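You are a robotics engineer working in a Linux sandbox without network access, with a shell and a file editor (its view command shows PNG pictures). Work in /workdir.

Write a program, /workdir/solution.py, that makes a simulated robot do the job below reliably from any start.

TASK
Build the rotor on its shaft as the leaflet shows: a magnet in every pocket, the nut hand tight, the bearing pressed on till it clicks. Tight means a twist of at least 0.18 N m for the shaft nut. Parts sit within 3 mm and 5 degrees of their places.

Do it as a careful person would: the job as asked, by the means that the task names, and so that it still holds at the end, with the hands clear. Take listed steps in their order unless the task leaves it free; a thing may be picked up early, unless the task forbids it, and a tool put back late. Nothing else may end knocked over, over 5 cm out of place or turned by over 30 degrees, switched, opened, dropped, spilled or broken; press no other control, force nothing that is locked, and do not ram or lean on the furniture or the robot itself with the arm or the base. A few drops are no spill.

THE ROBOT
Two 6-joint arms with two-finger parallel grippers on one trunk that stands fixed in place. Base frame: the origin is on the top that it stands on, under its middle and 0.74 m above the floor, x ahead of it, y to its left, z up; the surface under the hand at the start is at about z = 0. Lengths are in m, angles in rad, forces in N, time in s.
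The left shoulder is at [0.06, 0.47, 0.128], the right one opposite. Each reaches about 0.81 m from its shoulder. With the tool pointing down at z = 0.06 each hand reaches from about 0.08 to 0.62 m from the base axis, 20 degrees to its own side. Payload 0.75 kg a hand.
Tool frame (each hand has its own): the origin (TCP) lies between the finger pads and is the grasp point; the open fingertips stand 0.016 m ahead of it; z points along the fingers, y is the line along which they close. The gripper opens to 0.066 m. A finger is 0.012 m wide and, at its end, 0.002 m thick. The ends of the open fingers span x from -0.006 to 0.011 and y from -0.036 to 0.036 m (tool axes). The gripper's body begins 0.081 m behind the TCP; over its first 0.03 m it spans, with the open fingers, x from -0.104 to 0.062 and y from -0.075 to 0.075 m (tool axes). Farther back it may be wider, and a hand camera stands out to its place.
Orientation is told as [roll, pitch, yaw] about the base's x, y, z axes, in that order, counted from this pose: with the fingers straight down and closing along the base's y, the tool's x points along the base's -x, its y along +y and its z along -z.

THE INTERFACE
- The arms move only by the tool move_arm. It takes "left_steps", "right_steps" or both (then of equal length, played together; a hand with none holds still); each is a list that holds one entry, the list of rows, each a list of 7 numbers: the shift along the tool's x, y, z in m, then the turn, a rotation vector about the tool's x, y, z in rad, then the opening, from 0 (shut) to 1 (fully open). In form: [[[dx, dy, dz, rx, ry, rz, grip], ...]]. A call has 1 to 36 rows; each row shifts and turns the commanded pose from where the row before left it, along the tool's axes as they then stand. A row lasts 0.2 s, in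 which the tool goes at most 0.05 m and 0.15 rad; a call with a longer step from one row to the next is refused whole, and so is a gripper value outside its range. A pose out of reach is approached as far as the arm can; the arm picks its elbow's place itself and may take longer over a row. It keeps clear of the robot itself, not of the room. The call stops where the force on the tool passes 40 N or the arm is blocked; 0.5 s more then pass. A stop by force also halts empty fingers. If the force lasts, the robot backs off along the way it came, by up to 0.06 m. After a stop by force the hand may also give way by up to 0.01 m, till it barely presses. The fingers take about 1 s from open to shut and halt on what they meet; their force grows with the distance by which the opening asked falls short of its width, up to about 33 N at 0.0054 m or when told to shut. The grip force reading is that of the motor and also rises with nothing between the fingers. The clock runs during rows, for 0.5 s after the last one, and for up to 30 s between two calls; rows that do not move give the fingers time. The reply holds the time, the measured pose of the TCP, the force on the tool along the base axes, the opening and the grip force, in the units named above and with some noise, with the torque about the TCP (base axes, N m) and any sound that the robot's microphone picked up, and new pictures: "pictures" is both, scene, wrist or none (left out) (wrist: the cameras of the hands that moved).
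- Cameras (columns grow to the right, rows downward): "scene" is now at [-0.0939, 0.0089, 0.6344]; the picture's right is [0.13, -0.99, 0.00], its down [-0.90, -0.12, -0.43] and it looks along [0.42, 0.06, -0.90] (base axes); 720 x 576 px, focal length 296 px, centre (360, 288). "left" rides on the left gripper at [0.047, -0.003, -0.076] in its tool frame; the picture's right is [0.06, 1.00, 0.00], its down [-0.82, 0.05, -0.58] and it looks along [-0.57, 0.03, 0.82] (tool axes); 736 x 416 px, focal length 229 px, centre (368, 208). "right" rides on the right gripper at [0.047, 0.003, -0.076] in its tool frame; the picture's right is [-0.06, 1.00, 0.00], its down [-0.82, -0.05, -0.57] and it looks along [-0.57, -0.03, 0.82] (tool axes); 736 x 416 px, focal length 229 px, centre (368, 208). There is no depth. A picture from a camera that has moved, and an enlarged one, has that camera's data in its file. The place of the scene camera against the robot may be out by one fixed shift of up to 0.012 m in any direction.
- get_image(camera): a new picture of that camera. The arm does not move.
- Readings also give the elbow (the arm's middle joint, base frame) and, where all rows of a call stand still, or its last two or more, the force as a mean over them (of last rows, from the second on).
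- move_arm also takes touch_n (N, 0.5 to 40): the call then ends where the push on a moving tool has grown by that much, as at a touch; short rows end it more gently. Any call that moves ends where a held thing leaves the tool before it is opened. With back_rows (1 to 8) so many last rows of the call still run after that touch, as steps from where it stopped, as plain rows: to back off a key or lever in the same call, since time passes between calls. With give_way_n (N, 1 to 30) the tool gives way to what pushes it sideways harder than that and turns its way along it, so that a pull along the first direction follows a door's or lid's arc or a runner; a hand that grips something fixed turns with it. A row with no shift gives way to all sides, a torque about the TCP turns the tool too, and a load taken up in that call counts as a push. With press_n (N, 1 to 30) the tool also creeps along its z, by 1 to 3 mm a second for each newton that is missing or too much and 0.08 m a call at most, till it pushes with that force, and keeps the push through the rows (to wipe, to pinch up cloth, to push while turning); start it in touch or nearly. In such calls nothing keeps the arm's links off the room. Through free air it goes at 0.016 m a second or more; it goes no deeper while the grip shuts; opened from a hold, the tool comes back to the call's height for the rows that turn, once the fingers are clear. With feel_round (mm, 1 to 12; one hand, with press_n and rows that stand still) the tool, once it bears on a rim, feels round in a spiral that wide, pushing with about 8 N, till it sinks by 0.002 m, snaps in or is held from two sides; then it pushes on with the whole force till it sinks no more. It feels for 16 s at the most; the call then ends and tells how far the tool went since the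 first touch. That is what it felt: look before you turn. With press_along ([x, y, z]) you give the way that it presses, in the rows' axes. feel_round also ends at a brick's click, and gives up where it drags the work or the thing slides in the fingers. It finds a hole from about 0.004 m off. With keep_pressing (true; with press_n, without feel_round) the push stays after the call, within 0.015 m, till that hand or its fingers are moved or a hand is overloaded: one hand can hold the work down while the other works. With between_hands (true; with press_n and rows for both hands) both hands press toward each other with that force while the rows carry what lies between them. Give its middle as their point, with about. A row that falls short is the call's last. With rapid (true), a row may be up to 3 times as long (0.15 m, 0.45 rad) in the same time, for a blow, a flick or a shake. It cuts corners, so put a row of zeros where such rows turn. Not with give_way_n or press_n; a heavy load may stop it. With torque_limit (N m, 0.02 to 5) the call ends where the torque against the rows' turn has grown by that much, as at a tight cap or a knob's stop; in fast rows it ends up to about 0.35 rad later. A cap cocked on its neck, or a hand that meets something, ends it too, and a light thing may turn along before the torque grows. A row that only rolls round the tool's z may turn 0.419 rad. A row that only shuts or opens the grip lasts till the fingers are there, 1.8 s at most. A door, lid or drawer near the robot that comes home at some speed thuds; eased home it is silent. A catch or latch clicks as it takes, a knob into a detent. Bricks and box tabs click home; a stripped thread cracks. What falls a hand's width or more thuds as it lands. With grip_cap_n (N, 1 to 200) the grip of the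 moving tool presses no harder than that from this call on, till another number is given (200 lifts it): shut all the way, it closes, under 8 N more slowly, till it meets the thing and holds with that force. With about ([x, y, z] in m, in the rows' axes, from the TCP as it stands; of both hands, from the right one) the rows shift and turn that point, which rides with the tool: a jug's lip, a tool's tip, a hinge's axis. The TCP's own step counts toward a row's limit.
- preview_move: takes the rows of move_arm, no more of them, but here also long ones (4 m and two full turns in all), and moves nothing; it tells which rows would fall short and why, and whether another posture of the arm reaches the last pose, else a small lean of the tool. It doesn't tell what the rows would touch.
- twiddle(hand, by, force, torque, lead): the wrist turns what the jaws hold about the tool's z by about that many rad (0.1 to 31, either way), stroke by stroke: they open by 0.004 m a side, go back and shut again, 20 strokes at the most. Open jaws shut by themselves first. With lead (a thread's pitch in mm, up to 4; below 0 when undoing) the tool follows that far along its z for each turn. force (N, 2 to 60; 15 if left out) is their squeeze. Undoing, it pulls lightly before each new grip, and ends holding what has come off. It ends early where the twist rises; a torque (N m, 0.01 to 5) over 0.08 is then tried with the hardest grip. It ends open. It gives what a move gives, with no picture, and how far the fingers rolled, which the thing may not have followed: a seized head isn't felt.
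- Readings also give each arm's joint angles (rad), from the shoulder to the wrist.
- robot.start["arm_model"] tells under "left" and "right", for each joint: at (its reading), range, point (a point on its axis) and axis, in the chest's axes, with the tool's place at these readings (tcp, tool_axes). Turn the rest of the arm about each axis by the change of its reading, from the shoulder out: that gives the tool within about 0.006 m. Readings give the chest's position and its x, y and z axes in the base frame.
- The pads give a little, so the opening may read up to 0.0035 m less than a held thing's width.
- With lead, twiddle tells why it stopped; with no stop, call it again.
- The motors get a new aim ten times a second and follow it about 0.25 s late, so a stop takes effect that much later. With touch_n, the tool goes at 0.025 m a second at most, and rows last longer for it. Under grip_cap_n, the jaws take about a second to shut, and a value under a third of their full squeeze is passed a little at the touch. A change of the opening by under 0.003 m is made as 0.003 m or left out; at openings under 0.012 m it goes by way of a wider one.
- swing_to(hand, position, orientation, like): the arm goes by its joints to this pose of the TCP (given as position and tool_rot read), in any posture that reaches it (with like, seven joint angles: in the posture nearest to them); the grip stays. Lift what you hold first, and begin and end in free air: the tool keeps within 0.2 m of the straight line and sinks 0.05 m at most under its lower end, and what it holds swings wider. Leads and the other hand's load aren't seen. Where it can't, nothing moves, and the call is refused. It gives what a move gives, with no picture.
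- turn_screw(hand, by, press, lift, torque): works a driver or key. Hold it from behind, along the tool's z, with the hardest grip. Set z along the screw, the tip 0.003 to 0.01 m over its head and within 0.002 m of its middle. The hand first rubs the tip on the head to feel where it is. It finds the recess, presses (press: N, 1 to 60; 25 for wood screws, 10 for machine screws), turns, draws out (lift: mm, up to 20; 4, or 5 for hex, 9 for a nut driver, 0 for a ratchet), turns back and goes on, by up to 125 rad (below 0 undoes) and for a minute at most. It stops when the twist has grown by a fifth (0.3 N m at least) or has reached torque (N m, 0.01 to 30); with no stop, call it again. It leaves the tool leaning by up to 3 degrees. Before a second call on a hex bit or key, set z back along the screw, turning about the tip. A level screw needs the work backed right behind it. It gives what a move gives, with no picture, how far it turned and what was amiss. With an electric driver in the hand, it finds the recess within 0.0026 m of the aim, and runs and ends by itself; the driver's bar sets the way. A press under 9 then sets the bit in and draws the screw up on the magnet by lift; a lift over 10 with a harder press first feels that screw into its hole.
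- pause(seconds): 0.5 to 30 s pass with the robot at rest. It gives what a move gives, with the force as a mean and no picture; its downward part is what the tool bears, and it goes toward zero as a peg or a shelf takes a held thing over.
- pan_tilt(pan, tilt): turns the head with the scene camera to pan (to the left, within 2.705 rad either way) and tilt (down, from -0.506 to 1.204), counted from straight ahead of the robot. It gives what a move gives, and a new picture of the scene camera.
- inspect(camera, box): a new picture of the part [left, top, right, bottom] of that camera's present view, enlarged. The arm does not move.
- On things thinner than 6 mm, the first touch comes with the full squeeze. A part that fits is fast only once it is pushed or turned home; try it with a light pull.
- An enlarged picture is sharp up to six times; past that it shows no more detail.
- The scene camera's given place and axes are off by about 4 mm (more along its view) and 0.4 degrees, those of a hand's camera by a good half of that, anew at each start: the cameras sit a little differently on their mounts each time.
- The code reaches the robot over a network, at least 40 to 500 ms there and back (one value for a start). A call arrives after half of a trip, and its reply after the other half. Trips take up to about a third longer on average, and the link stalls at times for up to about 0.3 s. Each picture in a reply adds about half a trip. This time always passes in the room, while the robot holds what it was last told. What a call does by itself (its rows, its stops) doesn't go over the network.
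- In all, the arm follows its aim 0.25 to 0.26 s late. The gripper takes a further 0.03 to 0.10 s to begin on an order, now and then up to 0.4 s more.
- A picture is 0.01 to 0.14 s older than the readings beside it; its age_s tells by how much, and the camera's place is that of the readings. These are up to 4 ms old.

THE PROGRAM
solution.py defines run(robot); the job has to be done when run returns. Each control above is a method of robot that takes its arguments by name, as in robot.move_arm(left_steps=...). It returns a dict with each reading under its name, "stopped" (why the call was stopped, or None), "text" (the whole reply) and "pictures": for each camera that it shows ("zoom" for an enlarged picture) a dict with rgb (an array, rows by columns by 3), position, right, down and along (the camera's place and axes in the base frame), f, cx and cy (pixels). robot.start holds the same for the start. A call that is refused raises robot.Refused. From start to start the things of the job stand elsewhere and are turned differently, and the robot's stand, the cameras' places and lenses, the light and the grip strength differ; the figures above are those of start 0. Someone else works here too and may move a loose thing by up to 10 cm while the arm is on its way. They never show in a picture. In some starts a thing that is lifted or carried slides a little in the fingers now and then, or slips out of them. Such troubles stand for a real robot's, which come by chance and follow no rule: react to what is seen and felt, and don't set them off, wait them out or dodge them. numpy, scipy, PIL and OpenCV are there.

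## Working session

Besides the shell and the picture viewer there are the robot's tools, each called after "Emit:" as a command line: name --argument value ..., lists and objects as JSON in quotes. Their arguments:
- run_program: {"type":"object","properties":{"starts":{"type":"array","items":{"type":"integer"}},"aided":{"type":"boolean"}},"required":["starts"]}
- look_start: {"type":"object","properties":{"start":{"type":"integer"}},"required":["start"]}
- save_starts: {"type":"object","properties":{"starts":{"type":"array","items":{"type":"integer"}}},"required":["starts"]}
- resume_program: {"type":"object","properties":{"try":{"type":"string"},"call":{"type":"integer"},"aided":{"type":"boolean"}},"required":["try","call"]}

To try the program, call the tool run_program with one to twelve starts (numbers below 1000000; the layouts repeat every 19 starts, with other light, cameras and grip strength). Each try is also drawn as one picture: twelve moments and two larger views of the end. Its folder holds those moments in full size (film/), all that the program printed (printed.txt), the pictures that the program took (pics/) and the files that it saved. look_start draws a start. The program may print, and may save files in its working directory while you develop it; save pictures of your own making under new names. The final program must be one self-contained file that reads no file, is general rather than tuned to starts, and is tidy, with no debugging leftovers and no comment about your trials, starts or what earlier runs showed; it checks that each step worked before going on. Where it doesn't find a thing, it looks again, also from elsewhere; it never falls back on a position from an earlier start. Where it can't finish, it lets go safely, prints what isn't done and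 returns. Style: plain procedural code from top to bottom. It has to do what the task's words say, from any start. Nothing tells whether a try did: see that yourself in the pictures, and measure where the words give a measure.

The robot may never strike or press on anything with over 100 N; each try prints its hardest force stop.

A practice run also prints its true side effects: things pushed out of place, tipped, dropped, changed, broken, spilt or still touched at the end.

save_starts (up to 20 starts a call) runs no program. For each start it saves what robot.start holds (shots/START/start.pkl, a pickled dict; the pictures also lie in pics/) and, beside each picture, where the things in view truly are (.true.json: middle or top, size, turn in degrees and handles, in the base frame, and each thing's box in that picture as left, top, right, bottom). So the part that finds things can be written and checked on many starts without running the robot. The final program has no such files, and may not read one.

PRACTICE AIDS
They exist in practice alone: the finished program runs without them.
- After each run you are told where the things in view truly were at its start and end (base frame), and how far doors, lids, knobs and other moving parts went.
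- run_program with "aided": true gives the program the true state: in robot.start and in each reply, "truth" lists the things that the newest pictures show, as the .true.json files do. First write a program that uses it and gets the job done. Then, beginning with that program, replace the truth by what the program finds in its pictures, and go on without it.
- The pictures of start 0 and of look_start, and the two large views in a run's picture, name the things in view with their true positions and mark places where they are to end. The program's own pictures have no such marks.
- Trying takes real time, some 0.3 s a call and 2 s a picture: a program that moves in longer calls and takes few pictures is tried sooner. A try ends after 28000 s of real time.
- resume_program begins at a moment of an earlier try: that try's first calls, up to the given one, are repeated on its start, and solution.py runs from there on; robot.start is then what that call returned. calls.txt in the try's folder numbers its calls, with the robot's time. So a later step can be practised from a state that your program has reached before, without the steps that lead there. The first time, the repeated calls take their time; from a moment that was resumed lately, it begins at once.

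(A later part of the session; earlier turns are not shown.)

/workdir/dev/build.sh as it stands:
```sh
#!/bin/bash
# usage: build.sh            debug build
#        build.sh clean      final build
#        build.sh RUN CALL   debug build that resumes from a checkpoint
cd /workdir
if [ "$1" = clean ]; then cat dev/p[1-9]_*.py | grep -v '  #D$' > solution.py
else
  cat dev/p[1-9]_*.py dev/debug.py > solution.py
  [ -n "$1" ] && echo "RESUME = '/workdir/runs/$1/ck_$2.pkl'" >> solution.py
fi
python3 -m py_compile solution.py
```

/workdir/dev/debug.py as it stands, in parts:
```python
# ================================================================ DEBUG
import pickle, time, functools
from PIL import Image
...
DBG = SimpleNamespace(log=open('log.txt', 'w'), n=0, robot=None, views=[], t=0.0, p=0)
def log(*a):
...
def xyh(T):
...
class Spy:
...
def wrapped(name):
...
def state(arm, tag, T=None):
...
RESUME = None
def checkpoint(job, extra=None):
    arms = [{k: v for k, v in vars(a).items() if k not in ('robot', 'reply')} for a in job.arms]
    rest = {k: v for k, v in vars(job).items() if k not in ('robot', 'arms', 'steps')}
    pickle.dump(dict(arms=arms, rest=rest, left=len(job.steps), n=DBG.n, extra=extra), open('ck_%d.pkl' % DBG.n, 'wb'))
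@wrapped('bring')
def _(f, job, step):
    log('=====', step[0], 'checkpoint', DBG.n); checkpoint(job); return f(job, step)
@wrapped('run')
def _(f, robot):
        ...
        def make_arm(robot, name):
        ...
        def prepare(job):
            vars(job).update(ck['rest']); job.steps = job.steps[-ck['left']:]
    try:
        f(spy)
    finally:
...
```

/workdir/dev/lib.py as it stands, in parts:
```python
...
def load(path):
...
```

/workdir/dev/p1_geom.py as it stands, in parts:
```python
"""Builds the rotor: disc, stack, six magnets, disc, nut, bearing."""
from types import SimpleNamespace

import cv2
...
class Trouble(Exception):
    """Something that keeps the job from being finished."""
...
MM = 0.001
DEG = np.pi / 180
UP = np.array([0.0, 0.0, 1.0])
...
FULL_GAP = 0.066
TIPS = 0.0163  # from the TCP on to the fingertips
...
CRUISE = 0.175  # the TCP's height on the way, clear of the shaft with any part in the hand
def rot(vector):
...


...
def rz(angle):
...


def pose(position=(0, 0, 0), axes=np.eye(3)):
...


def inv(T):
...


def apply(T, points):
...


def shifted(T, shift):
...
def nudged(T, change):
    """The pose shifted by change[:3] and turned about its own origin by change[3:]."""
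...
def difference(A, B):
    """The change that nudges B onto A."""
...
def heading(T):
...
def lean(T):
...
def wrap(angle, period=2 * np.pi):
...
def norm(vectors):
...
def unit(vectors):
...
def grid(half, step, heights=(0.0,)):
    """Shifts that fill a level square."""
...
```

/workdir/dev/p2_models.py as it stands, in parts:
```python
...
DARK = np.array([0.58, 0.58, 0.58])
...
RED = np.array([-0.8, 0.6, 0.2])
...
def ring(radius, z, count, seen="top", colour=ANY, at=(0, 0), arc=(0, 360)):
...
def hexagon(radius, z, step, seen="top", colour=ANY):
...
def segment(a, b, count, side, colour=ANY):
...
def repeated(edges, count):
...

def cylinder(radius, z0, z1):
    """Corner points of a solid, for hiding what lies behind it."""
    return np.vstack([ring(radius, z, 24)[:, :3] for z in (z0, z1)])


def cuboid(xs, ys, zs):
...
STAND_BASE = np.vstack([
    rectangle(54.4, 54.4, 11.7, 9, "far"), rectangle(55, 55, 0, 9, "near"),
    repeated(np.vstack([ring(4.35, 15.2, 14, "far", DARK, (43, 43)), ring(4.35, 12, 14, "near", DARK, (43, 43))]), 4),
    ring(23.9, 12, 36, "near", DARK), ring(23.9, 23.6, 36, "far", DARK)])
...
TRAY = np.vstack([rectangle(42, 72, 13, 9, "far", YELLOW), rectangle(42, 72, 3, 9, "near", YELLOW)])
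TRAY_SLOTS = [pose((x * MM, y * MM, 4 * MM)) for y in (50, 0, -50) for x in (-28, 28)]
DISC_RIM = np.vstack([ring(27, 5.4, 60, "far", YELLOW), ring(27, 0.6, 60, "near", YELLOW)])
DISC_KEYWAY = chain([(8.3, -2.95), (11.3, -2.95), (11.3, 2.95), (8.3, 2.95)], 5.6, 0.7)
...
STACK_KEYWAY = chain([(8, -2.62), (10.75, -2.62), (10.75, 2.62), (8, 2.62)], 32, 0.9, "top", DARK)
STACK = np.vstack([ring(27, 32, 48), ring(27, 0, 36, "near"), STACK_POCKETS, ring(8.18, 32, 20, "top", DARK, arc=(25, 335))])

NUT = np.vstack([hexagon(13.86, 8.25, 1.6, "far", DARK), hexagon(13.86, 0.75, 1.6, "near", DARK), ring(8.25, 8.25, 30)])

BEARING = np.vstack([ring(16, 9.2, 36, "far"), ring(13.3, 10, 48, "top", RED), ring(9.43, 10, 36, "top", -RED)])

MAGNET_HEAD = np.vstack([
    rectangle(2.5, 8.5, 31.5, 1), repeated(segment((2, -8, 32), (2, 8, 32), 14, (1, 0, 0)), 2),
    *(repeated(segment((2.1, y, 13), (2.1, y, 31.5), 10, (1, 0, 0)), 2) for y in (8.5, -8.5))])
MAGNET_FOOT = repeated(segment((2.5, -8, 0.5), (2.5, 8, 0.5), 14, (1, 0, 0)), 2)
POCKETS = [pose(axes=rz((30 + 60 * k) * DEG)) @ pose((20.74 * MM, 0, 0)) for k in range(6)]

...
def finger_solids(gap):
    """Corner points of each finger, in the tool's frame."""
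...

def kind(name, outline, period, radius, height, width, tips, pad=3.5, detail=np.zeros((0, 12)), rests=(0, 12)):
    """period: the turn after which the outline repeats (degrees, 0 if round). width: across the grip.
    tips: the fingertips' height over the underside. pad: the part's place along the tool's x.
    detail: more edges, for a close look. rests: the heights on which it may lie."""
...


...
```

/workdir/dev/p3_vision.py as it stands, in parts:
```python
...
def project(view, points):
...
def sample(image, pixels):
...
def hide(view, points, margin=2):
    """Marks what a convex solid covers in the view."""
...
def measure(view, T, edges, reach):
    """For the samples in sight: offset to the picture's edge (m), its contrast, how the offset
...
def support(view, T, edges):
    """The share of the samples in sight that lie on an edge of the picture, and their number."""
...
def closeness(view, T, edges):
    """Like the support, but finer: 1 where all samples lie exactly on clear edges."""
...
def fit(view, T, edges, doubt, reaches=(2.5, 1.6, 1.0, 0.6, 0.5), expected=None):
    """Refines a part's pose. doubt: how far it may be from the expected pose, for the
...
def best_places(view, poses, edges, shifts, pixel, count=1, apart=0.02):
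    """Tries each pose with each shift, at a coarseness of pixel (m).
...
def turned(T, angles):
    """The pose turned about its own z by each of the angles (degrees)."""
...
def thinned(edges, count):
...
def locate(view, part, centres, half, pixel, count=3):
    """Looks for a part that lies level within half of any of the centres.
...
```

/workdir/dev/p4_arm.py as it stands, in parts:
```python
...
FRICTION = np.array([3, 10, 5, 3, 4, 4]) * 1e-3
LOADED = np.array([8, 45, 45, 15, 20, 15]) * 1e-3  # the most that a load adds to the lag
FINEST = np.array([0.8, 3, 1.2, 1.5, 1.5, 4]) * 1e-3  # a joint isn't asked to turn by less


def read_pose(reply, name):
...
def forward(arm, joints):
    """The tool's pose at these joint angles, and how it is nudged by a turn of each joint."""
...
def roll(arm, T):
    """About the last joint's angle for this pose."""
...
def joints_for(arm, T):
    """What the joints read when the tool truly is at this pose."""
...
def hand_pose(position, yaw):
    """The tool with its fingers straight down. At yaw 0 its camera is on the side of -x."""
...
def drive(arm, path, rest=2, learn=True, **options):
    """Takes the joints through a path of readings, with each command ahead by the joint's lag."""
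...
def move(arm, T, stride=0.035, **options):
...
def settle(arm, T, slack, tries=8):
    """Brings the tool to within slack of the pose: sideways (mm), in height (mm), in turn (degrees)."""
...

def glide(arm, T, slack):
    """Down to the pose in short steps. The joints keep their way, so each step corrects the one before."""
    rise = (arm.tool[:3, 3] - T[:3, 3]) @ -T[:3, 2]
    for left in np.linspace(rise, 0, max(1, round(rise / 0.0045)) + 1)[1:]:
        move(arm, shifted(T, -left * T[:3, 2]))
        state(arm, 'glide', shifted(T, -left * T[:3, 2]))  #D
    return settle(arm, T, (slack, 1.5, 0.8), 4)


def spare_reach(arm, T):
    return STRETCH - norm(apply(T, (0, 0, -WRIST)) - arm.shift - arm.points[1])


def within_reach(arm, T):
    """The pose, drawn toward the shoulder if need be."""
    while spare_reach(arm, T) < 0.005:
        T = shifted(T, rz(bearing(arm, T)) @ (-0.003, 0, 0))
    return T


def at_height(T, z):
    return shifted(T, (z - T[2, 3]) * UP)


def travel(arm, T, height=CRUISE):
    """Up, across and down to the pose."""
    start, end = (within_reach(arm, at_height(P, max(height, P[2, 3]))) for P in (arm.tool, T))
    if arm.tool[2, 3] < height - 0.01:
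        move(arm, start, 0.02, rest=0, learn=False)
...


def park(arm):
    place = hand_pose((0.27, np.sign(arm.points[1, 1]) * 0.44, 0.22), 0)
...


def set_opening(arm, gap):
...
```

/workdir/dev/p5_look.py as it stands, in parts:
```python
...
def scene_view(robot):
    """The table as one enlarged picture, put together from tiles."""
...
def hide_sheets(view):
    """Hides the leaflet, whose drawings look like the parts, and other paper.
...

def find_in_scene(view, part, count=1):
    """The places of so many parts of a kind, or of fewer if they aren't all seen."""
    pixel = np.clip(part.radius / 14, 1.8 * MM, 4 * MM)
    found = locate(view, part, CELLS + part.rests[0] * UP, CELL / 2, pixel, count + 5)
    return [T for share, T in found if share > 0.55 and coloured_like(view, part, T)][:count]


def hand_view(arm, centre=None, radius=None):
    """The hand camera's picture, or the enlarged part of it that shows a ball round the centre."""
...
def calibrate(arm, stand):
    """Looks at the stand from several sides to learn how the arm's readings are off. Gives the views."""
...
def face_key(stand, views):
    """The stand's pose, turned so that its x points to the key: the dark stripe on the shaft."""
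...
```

View /workdir/tmp/m.png

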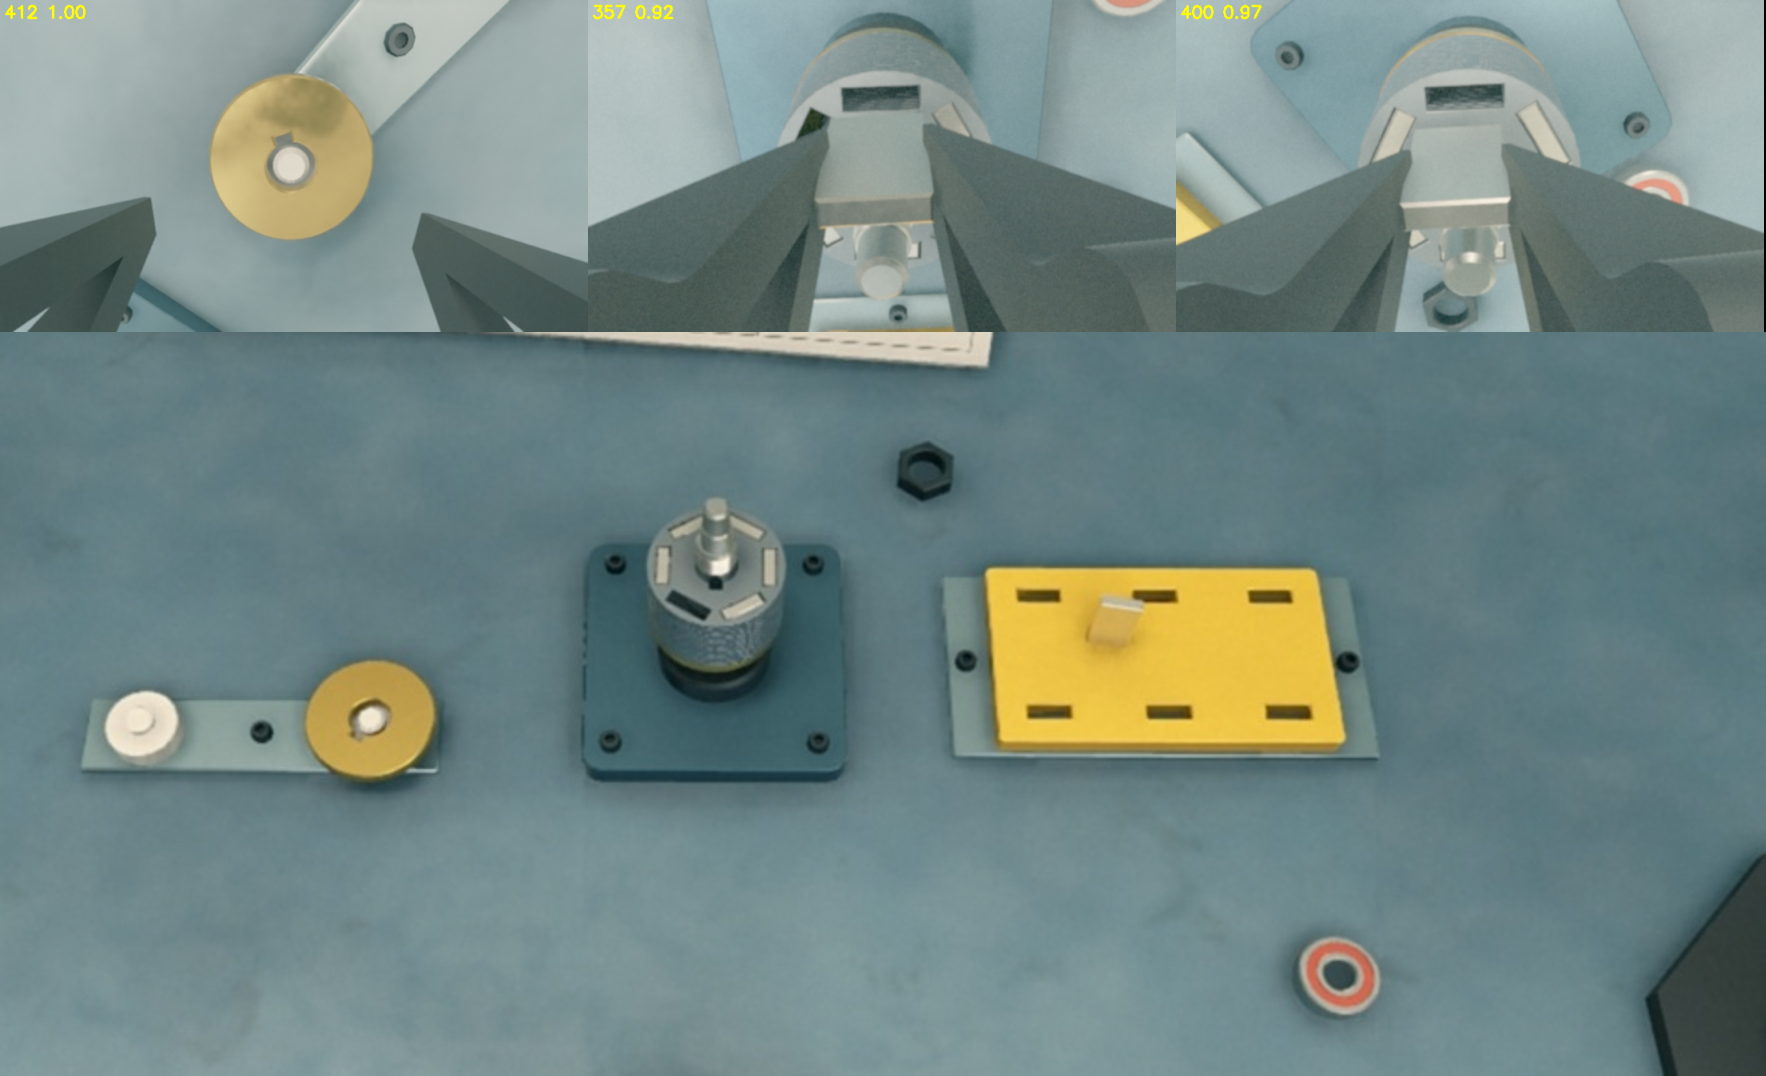

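```bash
cd /workdir; mkdir -p dev/old/v3; cp dev/p*.py dev/debug.py dev/old/v3/; python3 - <<'E'
import re
def sub(f,a,b):
    s=open('dev/'+f).read(); assert a in s,(f,a); open('dev/'+f,'w').write(s.replace(a,b))
# models
sub('p1_geom.py','from types import SimpleNamespace\n','from itertools import permutations, product\nfrom types import SimpleNamespace\n')
sub('p2_models.py','ring(13.3, 10, 48, "top", RED), ring(9.43, 10, 36, "top", -RED)','ring(12.93, 10, 48, "top", RED), ring(9.17, 10, 36, "top", -RED)')
sub('p2_models.py','''def cylinder(radius, z0, z1):
    """Corner points of a solid, for hiding what lies behind it."""
    return np.vstack([ring(radius, z, 24)[:, :3] for z in (z0, z1)])
''','''def box_edges(half, step):
    """The edges of a standing box, each of them once for either of its faces."""
    edges, axes = [], np.diag(half)
    for (face, across, along), side, end in product(permutations(axes), (1, -1), (1, -1)):
        middle = side * face + end * (across - 0.25 * unit(across)) + axes[2]
        edges.append(segment(middle - along, middle + along, round(2 * norm(along) / step), side * unit(face)))
    return np.vstack(edges)


def cylinder(radius, z0, z1, corners=24):
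    """Corner points of a solid."""
    return np.vstack([ring(radius, z, corners, arc=(-180 / corners, 360 - 180 / corners))[:, :3] for z in (z0, z1)])
''')
sub('p2_models.py','ring(8.25, 8.25, 30)])\n','ring(8.25, 8.25, 30)])\nNUT_TOP = hexagon(13, 9, 1.6, "near", DARK)\n')
sub('p2_models.py','MAGNET_FOOT = repeated(segment((2.5, -8, 0.5), (2.5, 8, 0.5), 14, (1, 0, 0)), 2)\n','MAGNET_BOX = box_edges((2.5, 8.5, 16), 1.2)\n')
s=open('dev/p2_models.py').read()
s=s[:s.index('def kind(')]+'''def kind(name, outline, period, solid, width=0, tips=0, pad=3.5, detail=np.zeros((0, 12))):
    """period: the turn after which the outline repeats (degrees, 0 if round). width: across the grip.
    tips: the fingertips' height over the underside. pad: the part's place along the tool's x.
    detail: more edges, for a close look."""
    return SimpleNamespace(name=name, outline=outline, period=period, solid=solid, radius=norm(solid[:, :2]).max(),
                           height=solid[:, 2].max(), width=width * MM, tips=tips * MM, pad=pad * MM, detail=detail)


A_STAND = kind("stand", STAND_BASE, 90, cuboid((-55, 55), (-55, 55), (0, 12)))
A_TRAY = kind("tray", TRAY, 180, cuboid((-42, 42), (-72, 72), (0, 13.5)))
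A_DISC = kind("disc", DISC_RIM, 0, cylinder(27, 0, 6), 54, 0, detail=DISC_KEYWAY)
A_STACK = kind("stack", STACK, 60, cylinder(27, 0, 32), 54, 12, detail=STACK_KEYWAY)
A_MAGNET = kind("magnet", MAGNET_HEAD, 180, cuboid((-2.5, 2.5), (-8.5, 8.5), (0, 32)), 17, 14)
A_NUT = kind("nut", NUT, 60, cylinder(13.86, 0, 9, 6), 24, 1.5, pad=0, detail=NUT_TOP)
A_BEARING = kind("bearing", BEARING, 0, cylinder(16, 0, 10), 32, 1.5)
LOOSE = (A_DISC, A_STACK, A_MAGNET, A_NUT, A_BEARING)
KEYED = ("disc", "stack")

# Heights over the table.
PEG = 14 * MM
COLLAR = 43.7 * MM
STACK_FOOT = COLLAR + A_DISC.height
STACK_TOP = STACK_FOOT + A_STACK.height
NUT_SEAT = STACK_TOP + A_DISC.height
THREAD_START = 97 * MM
BEARING_SEAT = 98.5 * MM
BEARING_CATCH = 100.3 * MM  # where the bearing rests before it is pressed
SHAFT_TIP = 122 * MM
PITCH = 1.5 * MM


'''
open('dev/p2_models.py','w').write(s)
# look
sub('p5_look.py','def find_in_scene(view, part, count=1):\n    """The places of so many parts of a kind, or of fewer if they aren\'t all seen."""','def find_in_scene(view, part, count=1, rest=0.0):\n    """The places of so many parts of a kind that lie at the height rest, or of fewer if they aren\'t all seen."""')
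sub('p5_look.py','CELLS + part.rests[0] * UP','CELLS + rest * UP')
# arm
sub('p4_arm.py','LOADED = np.array([8, 45, 45, 15, 20, 15])','LOADED = np.array([8, 45, 45, 30, 20, 15])')
sub('p4_arm.py',"asked to turn by less\n","asked to turn by less\nSTIFFNESS = np.array([150, 200, 170, 60, 80, 7])  # N m for each rad of lag\n")
s=open('dev/p4_arm.py').read()
a=s.index('def glide('); b=s.index('def spare_reach')
s=s[:a]+'''def glide(arm, T, slack):
    """On to the pose along its z in short steps, each of which corrects the one before.
    Tells whether the way was free."""
    rise = (arm.tool[:3, 3] - T[:3, 3]) @ -T[:3, 2]
    for left in np.linspace(rise, 0, max(1, round(rise / 0.0045)) + 1)[1:]:
        step, lag = shifted(T, -left * T[:3, 2]), arm.lag.copy()
        move(arm, step)
        state(arm, 'glide', step)  #D
        if (step[:3, 3] - arm.tool[:3, 3]) @ T[:3, 2] > 0.005 and arm.reply[arm.name + "_wrist_force"][2] > 7:
            arm.lag = lag
            return False
    if slack:
        settle(arm, T, (slack, 1.5, 0.8), 4)
    return True


def push(arm, T, force):
    """Stays at the pose and bears down with that force."""
    joints = joints_for(arm, T)
    return drive(arm, [joints - force * forward(arm, joints + arm.offsets)[1][2] / STIFFNESS], rest=3, learn=False)


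def relax(arm):
    drive(arm, [arm.joints], learn=False)


'''+s[b:]
a=s.index('def travel('); b=s.index('def park(')
s=s[:a]+'''def tilt(T):
    """How far the fingers are from pointing straight down."""
    return np.pi - lean(T)


def swing(arm, T):
    """To the pose by an even turn of all joints."""
    goal = joints_for(arm, T)
    count = int(np.abs(goal - arm.joints).max() / 0.07) + 2
    return drive(arm, list(np.linspace(arm.joints, goal, count)[1:]), rest=1)


def travel(arm, T):
    """Up, across and down to the pose. After a stop it tries again from higher up."""
    tilted = max(tilt(arm.tool), tilt(T)) > 12 * DEG
    for height in CRUISE + 0.035 * tilted + np.array([0, 0.025, 0.05]):
        start, end = (within_reach(arm, at_height(P, max(height, P[2, 3]))) for P in (arm.tool, T))
        if arm.tool[2, 3] < height - 0.01 and not move(arm, start, 0.02, rest=0, learn=False) and arm.reply["stopped"]:
            continue
        if not (swing(arm, end) if tilted else move(arm, end, rest=1)) and arm.reply["stopped"]:
            continue
        if norm(end[:3, 3] - T[:3, 3]) < 0.001 or move(arm, T, 0.02) or not arm.reply["stopped"]:
            return
    raise Trouble("something is in the %s hand's way" % arm.name)


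'''+s[b:]
open('dev/p4_arm.py','w').write(s)
E
cat > dev/p6_plan.py <<'E'
# ---------------------------------------------------------------- choosing hand and grasp


def filled(xs, ys, zs):
    return cuboid(*(np.linspace(low, high, int((high - low) / 10) + 2) for low, high in (xs, ys)), zs)


BODY = np.vstack([filled((-35, 35), (-75, 75), (-75, -112)), filled((30, 65), (-12, 12), (-72, -100)),
                  filled((-110, -30), (-24, 24), (-100, -150))])
POLE = np.vstack([cylinder(62, 0, 0), cylinder(62, 500, 500) - (0.175, 0, 0)])
ENOUGH = 0.003  # the least room that a pose has to leave


def on_rotor(job, P):
    return norm(P[:2, 3] - job.stand[:2, 3]) < A_STACK.radius and P[2, 3] > COLLAR - 0.005


def fixed_solids(job):
    solids = [POLE, apply(job.stand, A_STAND.solid), apply(job.tray, A_TRAY.solid)]
    solids += [apply(job.stand, cylinder(4.5, 0, 15.2) + (x, y, 0)) for x, y in product((-0.043, 0.043), repeat=2)]
    solids += [apply(job.tray, cylinder(4.5, 0, 8) + (0, y, 0)) for y in (-0.081, 0.081)]
    solids += [np.vstack([cylinder(16, 0, 14), cylinder(6, 0, 21)]) + peg for peg in job.pegs]
    solids += [cylinder(85, 0, 200) + arm.points[0] * (1, 1, 0) for arm in job.arms]
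    return solids + [np.vstack([sheet, sheet + (0.07, 0, 0.27)]) for sheet in job.sheets]


def obstacles(job, but=None):
    """The planes that bound each solid on the table, but for the part at that pose, and the rotor if it is there."""
    solids = fixed_solids(job)
    if but is None or not on_rotor(job, but):
        solids += [apply(job.stand, cylinder(*size)) for size in ((28, 0, 88), (16, 0, 111), (7, 0, 123))]
    for part in LOOSE:
        solids += [apply(P, part.solid) for P in job.lying[part.name] if P is not but and not on_rotor(job, P)]
    return [ConvexHull(points).equations for points in solids]


def clearance(solids, points):
    return min((points @ planes[:, :3].T + planes[:, 3]).max(1).min() for planes in solids)


def room(arm, T, gap, solids):
    """How far the tool at this pose is from the nearest limit: a solid, the arm's reach, a joint's end."""
    corners = np.array(finger_solids(gap)).reshape(2, -1, 4, 3)
    fingers = apply(T, np.linspace(corners[:, :-1], corners[:, 1:], 4).reshape(-1, 3)) + 0.003 * UP
    body = apply(T, BODY)
    spare_turn = arm.limits[5, 1] - abs(roll(arm, T) - arm.offsets[5])
    if tilt(T) > 12 * DEG:
        joints = joints_for(arm, T)
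        spare_turn = min(*(joints - arm.limits[:, 0]), *(arm.limits[:, 1] - joints), joints[4] - 0.3, 1.9 - abs(joints[3]))
    return min(clearance(solids, body), body[:, 2].min(), 3 * clearance(solids, fingers), spare_reach(arm, T), 0.1 * (spare_turn - 4 * DEG))


def merit(room_left):
    """More room is better, but beyond 25 mm hardly so."""
    return np.minimum(room_left, 0.025 + 0.05 * (room_left - 0.025))


def open_for(part):
    return min(part.width + 0.012, FULL_GAP)


def grasp_pose(part, P, turn):
    """The tool's pose to hold the part that is at P, turned so far about the part's axis."""
    return P @ pose(axes=rz(turn)) @ hand_pose((part.pad, 0, part.tips + TIPS), 0)


def grasp_turns(part):
    return np.arange(0, 360, part.period if part is A_NUT or part is A_MAGNET else 10) * DEG


def rooms(job, arm, part, P, rise):
    """The room at P and on the way up from there, for each of the part's grasps."""
    solids = obstacles(job, P)
    tools = [grasp_pose(part, P, turn) for turn in grasp_turns(part)]
    return np.array([min(room(arm, T, open_for(part), solids), spare_reach(arm, shifted(T, rise * UP))) for T in tools])


def best_turn(job, arm, part, P, seat):
    """The grasp with the most room for taking the part and for mounting it, or else for taking it.
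    Gives its turn, the room for taking and the room for both."""
    to_take = rooms(job, arm, part, P, 0.025)
    to_mount = rooms(job, arm, part, seat, 0.04 if part is A_MAGNET else SHAFT_TIP + 0.006 - seat[2, 3])
    both = np.minimum(to_take, to_mount if part.name in KEYED else to_mount.max())
    swings = np.abs([roll(arm, grasp_pose(part, P, turn)) - arm.joints[5] for turn in grasp_turns(part)])
    best = np.argmax(merit(both if both.max() > ENOUGH else to_take) - 0.0005 * swings)
    return grasp_turns(part)[best], to_take[best], both[best]


def choose(job, part, seat):
    """The hand and the part of this kind that suit each other best, and whether that hand can mount it at once."""
    options = []
    for arm, P in product(job.arms, job.lying[part.name]):
        if lean(P) < 4 * DEG and not on_rotor(job, P):
            _, to_take, both = best_turn(job, arm, part, P, seat)
            options.append((both > ENOUGH, merit(both if both > ENOUGH else to_take), arm, P))
        else:
            options.append((False, plan_fetch(job, arm, part, P)[0] - 0.03, arm, P))
    at_once, _, arm, P = max(options, key=lambda option: option[:2])
    return arm, P, at_once


def free_spots(job, near):
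    """Bare places on the table, the nearest first. Those that both hands reach come before the others."""
    solids = obstacles(job)
    spots = [spot for spot in grid(0.36, 0.02) + (0.2, 0, 0) if 0 < spot[0] < 0.42 and clearance(solids, spot[None] + 0.002 * UP) > 0.045]
    patches = sample(job.view.image, project(job.view, np.array(spots)[:, None] + grid(0.036, 0.004)))
    spots = np.array(spots)[np.ptp(patches, axis=1).max(1) < 0.3 * patches.mean((1, 2))]
    reach = np.array([min(spare_reach(arm, hand_pose(spot + 0.07 * UP, 0)) for arm in job.arms) for spot in spots])
    return spots[np.argsort(norm(spots - near * (1, 1, 0)) - 3 * np.minimum(reach, 0.01))]


def plan_put(job, arm, part, held, axes, gap, near, relay):
    """The tool's pose to put the held part down at a free spot, with these axes but for a turn about
    the vertical, or None. With relay, both hands have to reach the spot."""
    solids, middle = obstacles(job), part.height / 2 * UP
    for spot in free_spots(job, near)[:120]:
        if relay and min(spare_reach(other, hand_pose(spot + 0.06 * UP, 0)) for other in job.arms) < 2 * ENOUGH:
            continue
        options = []
        for angle in np.arange(0, 360, 30) * DEG:
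            P = pose(spot - rz(angle) @ axes @ middle, rz(angle) @ axes)
            T = shifted(P, -apply(P, part.solid)[:, 2].min() * UP) @ inv(held)
            options.append((merit(room(arm, T, gap, solids)) - 0.001 * abs(roll(arm, T)), T))
        worth, T = max(options, key=lambda option: option[0])
        if worth > 2 * ENOUGH:
            return T
    return None


def plan_fetch(job, arm, part, P):
    """How to grip a part that doesn't lie upright, if possible so that a turn about the fingers'
    closing line sets it up. Gives the worth, the tool's pose, the opening and the part's axes after that turn."""
    solids, corners, middle = obstacles(job, P), apply(P, part.solid), apply(P, part.height / 2 * UP)
    lines = [P[:3, :3] @ rz(a * DEG)[:, 1] for a in range(0, 360, 90 if part is A_MAGNET else 30 if part is A_NUT else 10)]
    options = []
    for y in lines + [P[:3, 2], -P[:3, 2]] * (part.height < 0.05):
        slope, y = abs(y[2]), unit(y * (1, 1, 0))
        if slope > 0.5:
            continue
        x, gap = np.cross(UP, y), min(np.ptp(corners @ y) + 0.012, FULL_GAP)
        leaning = np.arctan2(P[:3, 2] @ x, P[2, 2]) if abs(P[:3, 2] @ y) < 0.5 else None
        for pitch in np.array([0, 40, -47]) * DEG:
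            axes = rot(pitch * y) @ np.c_[x, y, -UP]
            T = pose(middle, axes) @ pose((-0.0035, 0, 0.006 - TIPS))
            lowest = min(apply(T, finger)[:, 2].min() for finger in finger_solids(gap))
            T = shifted(T, -axes[:, 2] * max(0, corners[:, 2].min() - 0.0003 - lowest) / np.cos(pitch))
            turns = [] if leaning is None else [turn for turn in leaning + np.pi * np.arange(-1, 2) if -53 * DEG < pitch + turn < 46 * DEG]
            if turns or pitch == 0:
                worth = merit(min(room(arm, shifted(T, -back * axes[:, 2]), gap, solids) for back in (0, 0.025)))
                worth += 0.03 * bool(turns and worth > 2 * ENOUGH) - 0.03 * slope - 0.005 * abs(pitch)
                options.append((worth, T, gap, rot(turns[0] * y) @ P[:3, :3] if turns else P[:3, :3]))
    return max(options, key=lambda option: option[0])


E
cat > dev/p7_handle.py <<'E'
# ---------------------------------------------------------------- taking and putting down


def see_keyway(view, part, T):
    """The part's pose, turned so that its x points to its keyway."""
    options, scores = turned(T, np.arange(0, 360, part.period or 3)), []
    for P in options:
        offset, contrast, _, _ = measure(view, P, part.detail, 0.8 * MM)
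        scores.append(np.sum(np.sqrt(contrast) * np.exp(-(offset / (0.5 * MM)) ** 2)))
    log('keyway', np.sort(scores)[::-1][:8] / len(part.detail))  #D
    return fit(view, options[np.argmax(scores)], np.vstack([part.outline, part.detail]), (1, 1, 1, 0.3, 0.3, 5), (1, 0.6, 0.5, 0.4))


def see_lying(arm, part, P, half):
    """The pose of the part that lies upright, if the hand's camera finds it within half of P."""
    view = hand_view(arm, P[:3, 3] + part.height / 2 * UP, max(part.radius, part.height / 2) + half)
    share, T = locate(view, part, [P[:3, 3]], half, max(0.001, part.radius / 25))[0]
    log('lying', part.name, '%.2f' % share, xyh(T), truth_of(part, T))  #D
    if share < 0.6:
        return None
    if part.name in KEYED:
        return see_keyway(view, part, T)
    return min(turned(T, np.arange(0, 360, part.period or 10)), key=lambda Q: abs(wrap(heading(Q) - heading(P))))


def holds(arm, part):
    return abs(arm.gap + 0.0008 - part.width) < 0.003


def see_held(arm, part, held, just_taken=False):
    """The part's pose in the tool's frame. Just taken, it is at the height at which it lay; later it may have slid."""
    if not holds(arm, part):
        raise Slipped
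    view = hand_view(arm, apply(arm.tool @ held, (0, 0, part.height / 2)), max(part.radius, part.height / 2) + 0.008)
    view.camera, view.hidden[:] = arm.mount, 0
    edges = part.outline if just_taken else np.vstack([part.outline, part.detail])
    if just_taken:
        doubt, changes = (2, 0.5, 0.5, 0.4, 0.4, 3), [(x, 0) for x in (0, 0.7, -0.7, 1.5, -1.5)]
    else:
        doubt, changes = (0.4, 0.5, 1.5, 0.5, 0.5, 1.5), [(0, z) for z in (0, 1.5, 3, 4.5, 6, 8, 10, -1.5, -3)]
    results = []
    for x, z in changes:
        T = fit(view, shifted(held, (x * MM, 0, z * MM)), edges, doubt, (1, 0.6, 0.5, 0.4))
        results.append((closeness(view, T, edges) - 0.02 * abs(x) - 0.01 * abs(z), T))
    share, T = max(results, key=lambda entry: entry[0])
    log('held', part.name, '%.2f %.2f' % (share, support(view, T, edges)[0]), (difference(T, held) / U).round(1), 'in hand', T[:3, 3] / MM, 'at', xyh(arm.tool @ T), truth_of(part, arm.tool @ T))  #D
    return T if share > 0.3 else held


def use(job, arm):
    for other in job.arms:
        if other is not arm:
            park(other)


def forget(job, part, P):
    job.lying[part.name] = [Q for Q in job.lying[part.name] if Q is not P]


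def let_go(arm, gap):
    """Opens to the gap and takes the hand up."""
    relax(arm)
    set_opening(arm, gap)
    move(arm, within_reach(arm, at_height(arm.tool, max(0.15, arm.tool[2, 3]))), 0.01)


def take(job, arm, part, P, seat):
    """Picks up the upright part that was seen at P. Gives its pose in the tool's frame, or None."""
    arm.opening, hover = open_for(part), max(0.075, P[2, 3] + part.height + 0.035)
    travel(arm, at_height(grasp_pose(part, P, best_turn(job, arm, part, P, seat)[0]), hover))
    forget(job, part, P)
    P = see_lying(arm, part, P, 0.008 if part is A_MAGNET else 0.02)
    if P is None:
        return None
    turn = best_turn(job, arm, part, P, seat)[0]
    above = shifted(grasp_pose(part, P, turn), (part.height - part.tips + 0.005) * UP)
    if abs(roll(arm, above) - arm.joints[5]) > 25 * DEG:
        travel(arm, at_height(above, hover))
    else:
        move(arm, at_height(above, hover), rest=0, learn=False)
    move(arm, above, 0.01)
    settle(arm, above, (1, 2, 1), 4)
    P = see_lying(arm, part, P, 0.005)
    if P is None:
        return None
    grasp = grasp_pose(part, P, turn)
    if not glide(arm, grasp, 0.8):
        return None
    state(arm, 'settled', grasp)  #D
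    set_opening(arm, 0)
    state(arm, 'shut', grasp)  #D
    if not holds(arm, part):
        return None
    held = inv(arm.tool) @ P
    held[1, 3] = 0
    held = see_held(arm, part, held, just_taken=True)
    move(arm, shifted(grasp, 0.025 * UP), 0.006, rest=1)
    return held


def put_down(job, arm, part, held, T, gap):
    """Lowers the tool to the pose and on till the part bears on the table, and lets go."""
    travel(arm, shifted(T, 0.03 * UP))
    move(arm, shifted(T, 0.012 * UP), 0.005)
    settle(arm, shifted(T, 0.012 * UP), (3, 2, 1), 3)
    if arm.gap < 0.002:
        raise Slipped
    for rise in np.arange(9, -10, -3) * MM:
        move(arm, shifted(T, rise * UP), 0.003, learn=False, rest=3)
        state(arm, 'put', shifted(T, rise * UP))  #D
        if arm.tool[2, 3] - T[2, 3] > rise + 0.0045:
            break
    P = arm.tool @ held
    let_go(arm, gap)
    return shifted(P, -apply(P, part.solid)[:, 2].min() * UP)


def relay(job, arm, part, held):
    """Puts the upright part down where either hand can take it."""
    T = plan_put(job, arm, part, held, np.eye(3), open_for(part), arm.tool[:3, 3], relay=True)
    if T is None:
        raise Trouble("there is no room to pass the %s to the other hand" % part.name)
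    P = put_down(job, arm, part, held, T, open_for(part))
    job.lying[part.name].append(pose(P[:3, 3], rz(heading(P))))


E
cat > dev/p8_mount.py <<'E'
# ---------------------------------------------------------------- mounting


def wiggle(arm, T, radius, twist):
    """Presses toward the pose while circling round it and twisting to and fro."""
    path = []
    for s in np.linspace(0, 1, 24):
        a, r = 6 * np.pi * s, radius * min(1, 0.25 + s, 8 * (1 - s))
        path.append(joints_for(arm, nudged(T, np.array([r * np.cos(a), r * np.sin(a), 0, 0, 0, twist * np.sin(5 * np.pi * s)]))))
    drive(arm, path, learn=False)


def lower(arm, held, seat, step, wiggles):
    """Takes the held part down to the seat, wiggling it where it catches. Gives how far above the seat it stays."""
    tries, height = 0, (arm.tool @ held)[2, 3]
    while height > seat[2, 3] + 0.0012:
        goal = max(seat[2, 3] - 0.003, height - step)
        move(arm, at_height(seat, goal) @ inv(held), 0.003, learn=False, rest=3)
        state(arm, 'lower %.1f' % (goal / MM), at_height(seat, goal) @ inv(held))  #D
        before, height = height, (arm.tool @ held)[2, 3]
        if height > seat[2, 3] + 0.0012 and before - height < 0.4 * (before - goal):
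            if tries == wiggles or height < seat[2, 3] + 0.0025:
                break
            tries += 1
            wiggle(arm, at_height(seat, height - 0.005) @ inv(held), (0.8 + 0.6 * tries) * MM, (0.5 + tries) * DEG)
            state(arm, 'wiggled', at_height(seat, height - 0.005) @ inv(held))  #D
            height = (arm.tool @ held)[2, 3]
    log('reached', '%.1f' % (height / MM))  #D
    return height - seat[2, 3]


def turn_seat(job, arm, part, held, seat):
    """Of the seat's equal turns, the one that leaves the hand the most room."""
    solids = obstacles(job, seat)
    options = [seat] if part.name in KEYED else turned(seat, grasp_turns(part) / DEG)

    def worth(S):
        tool = S @ inv(held)
        camera_outside = (S[:3, 3] - job.stand[:3, 3])[:2] @ tool[:2, 0] > 0.01
        return merit(room(arm, tool, open_for(part), solids)) + 0.02 * camera_outside

    return max(options, key=worth)


def slide_on(job, arm, part, held, seat):
    """Brings the part over the shaft's tip, takes it down as far as it goes, and lets go."""
    travel(arm, at_height(seat, SHAFT_TIP + 0.018) @ inv(held))
    held = see_held(arm, part, held)
    glide(arm, at_height(seat, SHAFT_TIP + 0.004) @ inv(held), 1)
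    glide(arm, at_height(seat, 0.112 if part is A_BEARING else 0.101) @ inv(held), 0.6)
    state(arm, 'over', at_height(seat, 0.101) @ inv(held))  #D
    lower(arm, held, seat, 0.006, 4)
    let_go(arm, open_for(part))


def see_stack(job, arm, held=None):
    """The hand's view of the mounted stack, and the stack's pose in it."""
    stack = at_height(job.stand, STACK_FOOT)
    view = hand_view(arm, stack[:3, 3] + 0.025 * UP, 0.035)
    if held is not None:
        hide(view, apply(arm.tool @ held, A_MAGNET.solid), 5)
    hide(view, apply(job.stand, cylinder(8.3, 81, 122)), 3)
    T = fit(view, stack, STACK, (1.5, 1.5, 0.5, 0.2, 0.2, 3), (2, 1.5, 1, 0.6, 0.5, 0.4))
    log('stack', '%.2f' % support(view, T, STACK)[0], xyh(T), truth_of(A_STACK, T))  #D
    return view, T if support(view, T, STACK)[0] > 0.6 else stack


def drop_in(job, arm, part, held, seat):
    """Sets the magnet into its pocket and lets go. Where it misses the pocket, it tries a little to the side."""
    in_stack = inv(at_height(job.stand, STACK_FOOT)) @ seat
    travel(arm, at_height(seat, STACK_TOP + 0.02) @ inv(held))
    for x, y in [(0, 0), (0, 0), (0.8, 0), (-0.8, 0), (0, 0.6), (0, -0.6), (1.6, 0), (-1.6, 0), (2.4, 0), (-2.4, 0)]:
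        held = see_held(arm, part, held)
        pocket = see_stack(job, arm, held)[1] @ in_stack @ pose((x * MM, y * MM, 0))
        glide(arm, at_height(pocket, STACK_TOP + 0.002) @ inv(held), 0.5)
        state(arm, 'over', at_height(pocket, STACK_TOP + 0.002) @ inv(held))  #D
        if lower(arm, held, at_height(pocket, STACK_TOP - 0.01), 0.005, 1) < 0.005:
            let_go(arm, open_for(part))
            return
        move(arm, at_height(seat, STACK_TOP + 0.02) @ inv(held), 0.005)
    relay(job, arm, part, held)


def see_on_shaft(job, arm, part, low, high):
    """The part's pose, if it is on the shaft between these heights."""
    view = hand_view(arm, job.stand[:3, 3] + (low + high + part.height) / 2 * UP, part.radius + 0.008 + (high - low) / 4)
    edges = np.vstack([part.outline, part.detail]) if part is A_NUT else part.outline
    poses = turned(job.stand, np.arange(0, part.period or 1, 4))
    fits = []
    for z in np.arange(low, high, 0.008):
        T = best_places(view, poses, thinned(edges, 110), grid(0.001, 0.001, z + np.arange(-2, 8) * MM), 0.0006)[0]
        fits.append(fit(view, T, edges, (0.5, 0.5, 2, 0.5, 0.5, 5), (1.2, 0.8, 0.5, 0.4)))
    T = max(fits, key=lambda T: closeness(view, T, edges))
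    hide(view, apply(job.stand, cylinder(8.3 if T[2, 3] < 0.085 else 6.3, (T[2, 3] + part.height) / MM, 122)), 3)
    log('on shaft', part.name, '%.2f %.2f' % (closeness(view, T, edges), support(view, T, edges)[0]), xyh(T), truth_of(part, T))  #D
    return T if support(view, T, edges)[0] > 0.6 else None


def pocket_is_filled(job, arm, seat):
    """A magnet's end is as light as the stack's top, an empty pocket is dark."""
    view, stack = see_stack(job, arm)
    pocket = stack @ inv(at_height(job.stand, STACK_FOOT)) @ seat
    inside, around = (np.median(sample(view.image, project(view, apply(pocket, cuboid(xs, np.arange(-6, 7), [32])))[None]))
                      for xs in ((-1.5, 0, 1.5), (-4.2, 4)))
    log('pocket', '%.0f %.0f' % (inside, around), ['%.2f' % closeness(view, shifted(pocket, z * MM * UP), MAGNET_HEAD[:52]) for z in (0, 1, 2, 4, 8, 16)])  #D
    return inside > 0.85 * around


def is_seated(job, arm, part, seat):
    """Looks from above whether the part is in its place. One that stays higher on the shaft is noted as lying there."""
    if part is A_MAGNET:
        return pocket_is_filled(job, arm, seat)
    P = see_on_shaft(job, arm, part, seat[2, 3] - 0.002, 0.112)
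    if P is not None and P[2, 3] > seat[2, 3] + 0.003:
        job.lying[part.name].append(P)
        return False
    return P is not None


# ---------------------------------------------------------------- tightening the nut and pressing the bearing

TIGHT = 0.32  # N m, leaving the joint's friction and a margin over the 0.18 that is asked


def twist(arm):
    return arm.reply[arm.name + "_ft_torque"][2]


def rolled(arm, T, angle):
    """The pose, turned about its own z so that the last joint reads this angle."""
    return T @ pose(axes=rz(angle - joints_for(arm, T)[5]))


def roll_range(job, arm):
    """The widest range of the last joint in which the hand has room to turn on the nut."""
    solids, start = obstacles(job, at_height(job.stand, NUT_SEAT)), over_shaft(job, NUT_SEAT)
    angles = np.arange(-165, 166, 5) * DEG
    free = [min(room(arm, T, open_for(A_NUT), solids), spare_reach(arm, at_height(T, 0.14))) > ENOUGH
            for T in (rolled(arm, start, angle) for angle in angles)]
    ends = np.flatnonzero(np.diff(np.r_[False, free, False])).reshape(-1, 2)
    first, last = ends[np.diff(ends).argmax()] if len(ends) else (0, 1)
    return angles[first], angles[last - 1]


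def over_shaft(job, z):
    """The tool's pose with its fingertips at this height on the shaft's axis."""
    return hand_pose(job.stand[:3, 3] + (z + TIPS) * UP, 0)


def grip_nut(job, arm, z, low):
    """Grips the nut, whose underside is at z, by its flats, with the last joint as near to low as may be."""
    nut = see_on_shaft(job, arm, A_NUT, z - 0.002, z + 0.002)
    grasp = over_shaft(job, z + 0.0025)
    flats = arm.joints[5] if nut is None else joints_for(arm, hand_pose(grasp[:3, 3], heading(nut)))[5]
    grasp = rolled(arm, grasp, low + (flats - low) % (60 * DEG))
    move(arm, at_height(grasp, max(arm.tool[2, 3] - 0.001, grasp[2, 3])), learn=False)
    if arm.tool[2, 3] > grasp[2, 3] + 0.003:
        glide(arm, grasp, 1)
    settle(arm, grasp, (1.5, 1.2, 2), 6)
    set_opening(arm, 0)
    state(arm, 'gripped', grasp)  #D
    return holds(arm, A_NUT)


def tighten(arm, T, high):
    """Turns on in small steps as long as the nut resists. Tells whether it is tight."""
    goal = arm.joints[5]
    for step in range(30):
        goal += 0.03
        if goal > high + 0.1 or not holds(arm, A_NUT) or step > 3 and twist(arm) < 0.09:
            return False
        drive(arm, [joints_for(arm, rolled(arm, T, goal))], rest=3, learn=False)
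        log('tighten', 'j6 %.1f' % (arm.joints[5] / DEG), twist(arm), arm.gap)  #D
        if twist(arm) > TIGHT or twist(arm) > 0.8 * TIGHT and arm.gap > A_NUT.width - 0.0003:
            return True
    return False


def screw_down(job):
    """Runs the nut down stroke by stroke and tightens it."""
    arm = max(job.arms, key=lambda arm: np.ptp(roll_range(job, arm)) + (arm is job.last))
    low, high = roll_range(job, arm)
    use(job, arm)
    arm.opening, z = open_for(A_NUT), THREAD_START
    if norm(arm.tool[:2, 3] - job.stand[:2, 3]) > 0.02:
        travel(arm, rolled(arm, over_shaft(job, 0.135), low))
    for stroke in range(int(70 / max(high - low - 30 * DEG, 0.5))):
        tight = False
        if grip_nut(job, arm, z, low):
            while not tight and arm.joints[5] < high - 0.1 and holds(arm, A_NUT):
                start, T = arm.joints[5], over_shaft(job, z + 0.0025 - 0.002 * (z > THREAD_START - PITCH))
                angles = np.arange(start, high, 0.14 if z > NUT_SEAT + 0.002 else 0.06)[1:31]
                path = [joints_for(arm, rolled(arm, shifted(T, -PITCH * (a - start) / (2 * np.pi) * UP), a)) for a in angles]
                free = len(path) > 0 and drive(arm, path, learn=False, torque_limit=0.16) and twist(arm) < 0.12
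                z = max(NUT_SEAT, z - PITCH * (arm.joints[5] - start) / (2 * np.pi))
                state(arm, 'turned %.0f z %.1f twist %.2f' % ((arm.joints[5] - start) / DEG, z / MM, twist(arm)), rolled(arm, over_shaft(job, z + 0.0025), arm.joints[5]))  #D
                tight = not free and tighten(arm, over_shaft(job, z + 0.0025), high)
        relax(arm)
        set_opening(arm, open_for(A_NUT))
        if tight:
            let_go(arm, open_for(A_NUT))
            nut = see_on_shaft(job, arm, A_NUT, NUT_SEAT - 0.002, THREAD_START)
            if nut is not None and nut[2, 3] > NUT_SEAT + 0.003:
                raise Trouble("the nut binds before it is down")
            return
    raise Trouble("the nut does not get tight")


def press_home(job):
    """Presses on the bearing's inner ring with the fingertips, harder and harder, till it clicks."""
    on_top = over_shaft(job, BEARING_CATCH + A_BEARING.height)
    solids = obstacles(job, at_height(job.stand, BEARING_SEAT))
    options = [(arm, T @ pose((-0.0035, 0, 0))) for arm in job.arms for T in turned(on_top, range(0, 360, 20))]
    arm, T = max(options, key=lambda pair: merit(room(*pair, 0.044, solids)) + 0.01 * (pair[0] is job.last) - 0.002 * abs(roll(*pair) - pair[0].joints[5]))
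    use(job, arm)
    for _ in range(3):
        travel(arm, shifted(T, 0.02 * UP))
        set_opening(arm, 0.0145)
        settle(arm, shifted(T, 0.02 * UP), (1, 2, 1), 4)
        glide(arm, shifted(T, 0.002 * UP), 0.6)
        clicked = False
        for force in range(6, 35, 4):
            pressed = push(arm, T, force)
            state(arm, 'push %d' % force, T)  #D
            clicked = "snap" in arm.reply["text"] or "click" in arm.reply["text"]
            if clicked or not pressed:
                break
        let_go(arm, 0.0145)
        set_opening(arm, open_for(A_BEARING))
        P = see_on_shaft(job, arm, A_BEARING, BEARING_SEAT - 0.002, 0.112)
        if clicked or P is not None and P[2, 3] < (BEARING_SEAT + BEARING_CATCH) / 2 - 0.0003:
            return
    raise Trouble("the bearing does not click")


E
cat > dev/p9_run.py <<'E'
# ---------------------------------------------------------------- the job


def survey(job):
    """Looks at the table from the head, with the arms out of the way."""
    for arm in job.arms:
        park(arm)
    job.robot.pan_tilt(pan=0.0, tilt=1.15)
    view = scene_view(job.robot)
    job.sheets = hide_sheets(view)
    return view


def prepare(job):
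    job.view = view = survey(job)
    stand = find_in_scene(view, A_STAND)[0]
    stand = pose((*stand[:2, 3], 0), rz(heading(stand)))
    job.tray = find_in_scene(view, A_TRAY)[0]
    job.tray = pose((*job.tray[:2, 3], 0), rz(heading(job.tray)))
    job.lying = {part.name: find_in_scene(view, part) for part in (A_STACK, A_NUT, A_BEARING)}
    job.lying["disc"] = find_in_scene(view, A_DISC, 2, PEG)
    job.lying["magnet"] = [job.tray @ T for T in TRAY_SLOTS]
    job.pegs = [P[:3, 3] * (1, 1, 0) for P in job.lying["disc"]]
    views = []
    for arm in job.arms[::-1]:
        use(job, arm)
        views += calibrate(arm, stand)
    job.stand = face_key(stand, views)


def bring(job, part, place):
    """Takes a part of this kind to its place on the stand."""
    seat = job.stand @ place
    for _ in range(12):
        if not job.lying[part.name]:
            raise Trouble("lost")
        arm, P, at_once = choose(job, part, seat)
        job.last = arm
        use(job, arm)
        held = take(job, arm, part, P, seat)
        if held is None:
            raise Trouble("not taken")
        if not at_once:
            relay(job, arm, part, held)
            continue
        (drop_in if part is A_MAGNET else slide_on)(job, arm, part, held, turn_seat(job, arm, part, held, seat))
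        if is_seated(job, arm, part, seat):
            return
        raise Trouble("not seated")
    raise Trouble("the %s does not get to its place" % part.name)


STEPS = [("first disc", bring, A_DISC, pose(COLLAR * UP)),
         ("stack", bring, A_STACK, pose(STACK_FOOT * UP)),
         *(("magnet %d" % (k + 1), bring, A_MAGNET, pose(STACK_FOOT * UP) @ pocket) for k, pocket in enumerate(POCKETS)),
         ("second disc", bring, A_DISC, pose(STACK_TOP * UP)),
         ("nut", bring, A_NUT, pose(THREAD_START * UP)),
         ("tightening the nut", screw_down),
         ("bearing", bring, A_BEARING, pose(BEARING_CATCH * UP)),
         ("pressing the bearing", press_home)]


def build(job):
    while job.steps:
        _, action, *details = job.steps[0]
        log('=====', job.steps[0][0], 'checkpoint', DBG.n); checkpoint(job)  #D
        action(job, *details)
        job.steps.pop(0)
    for arm in job.arms:
        park(arm)


def run(robot):
    job = SimpleNamespace(robot=robot, arms=[make_arm(robot, name) for name in ("left", "right")], steps=list(STEPS))
    try:
        prepare(job)
        build(job)
    except Slipped:  #D
        log('SLIPPED', job.steps[0][0], [xyh(a.tool) for a in job.arms]); robot.pause(seconds=2); print('slipped', job.steps[0][0]); survey(job); log('truth', DBG.truth)  #D
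    except Trouble as trouble:
        print("Not done:", ", ".join(step[0] for step in job.steps), "-", trouble)
E
python3 - <<'E'
s=open('/workdir/dev/debug.py').read()
a=s.index("@wrapped('bring')"); b=s.index("@wrapped('run')")
s=s[:a]+'''def truth_of(part, T):
    ts = [t for t in (getattr(DBG, 'truth', None) or []) if part.name in t['name']]
    if not ts: return ''
    c = apply(T, (0, 0, part.height / 2)); t = min(ts, key=lambda t: norm(np.array(t['centre']) - c))
    return 'TRUE %s %s' % (np.round(np.array(t['centre']) * 1000).astype(int), t['yaw'])
'''+s[b:]
s=s.replace("rest = {k: v for k, v in vars(job).items() if k not in ('robot', 'arms', 'steps')}","rest = {k: v for k, v in vars(job).items() if k not in ('robot', 'arms', 'steps', 'last', 'view')}\n    vf = os.path.abspath('view_%d.pkl' % job.view.n)\n    if not os.path.exists(vf): pickle.dump(SimpleNamespace(**dict(vars(job.view), items=[], image=job.view.image.astype(np.float16))), open(vf, 'wb'))\n    extra = dict(view=os.path.basename(vf), last=getattr(getattr(job, 'last', None), 'name', None))")
s=s.replace("import pickle, time, functools","import pickle, time, functools, os")
s=s.replace("vars(job).update(ck['rest']); job.steps = job.steps[-ck['left']:]","vars(job).update(ck['rest']); job.steps = job.steps[-ck['left']:]\n            job.view = pickle.load(open(os.path.dirname(RESUME) + '/' + ck['extra']['view'], 'rb')); job.view.image = job.view.image.astype(np.float32)\n            job.last = ([a for a in job.arms if a.name == ck['extra']['last']] + [None])[0]")
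open('/workdir/dev/debug.py','w').write(s)
E
cd /workdir; dev/build.sh; df -h /workdir | tail -1
```

```text
/dev/vda        252G  2.1G   80G   3% /
```

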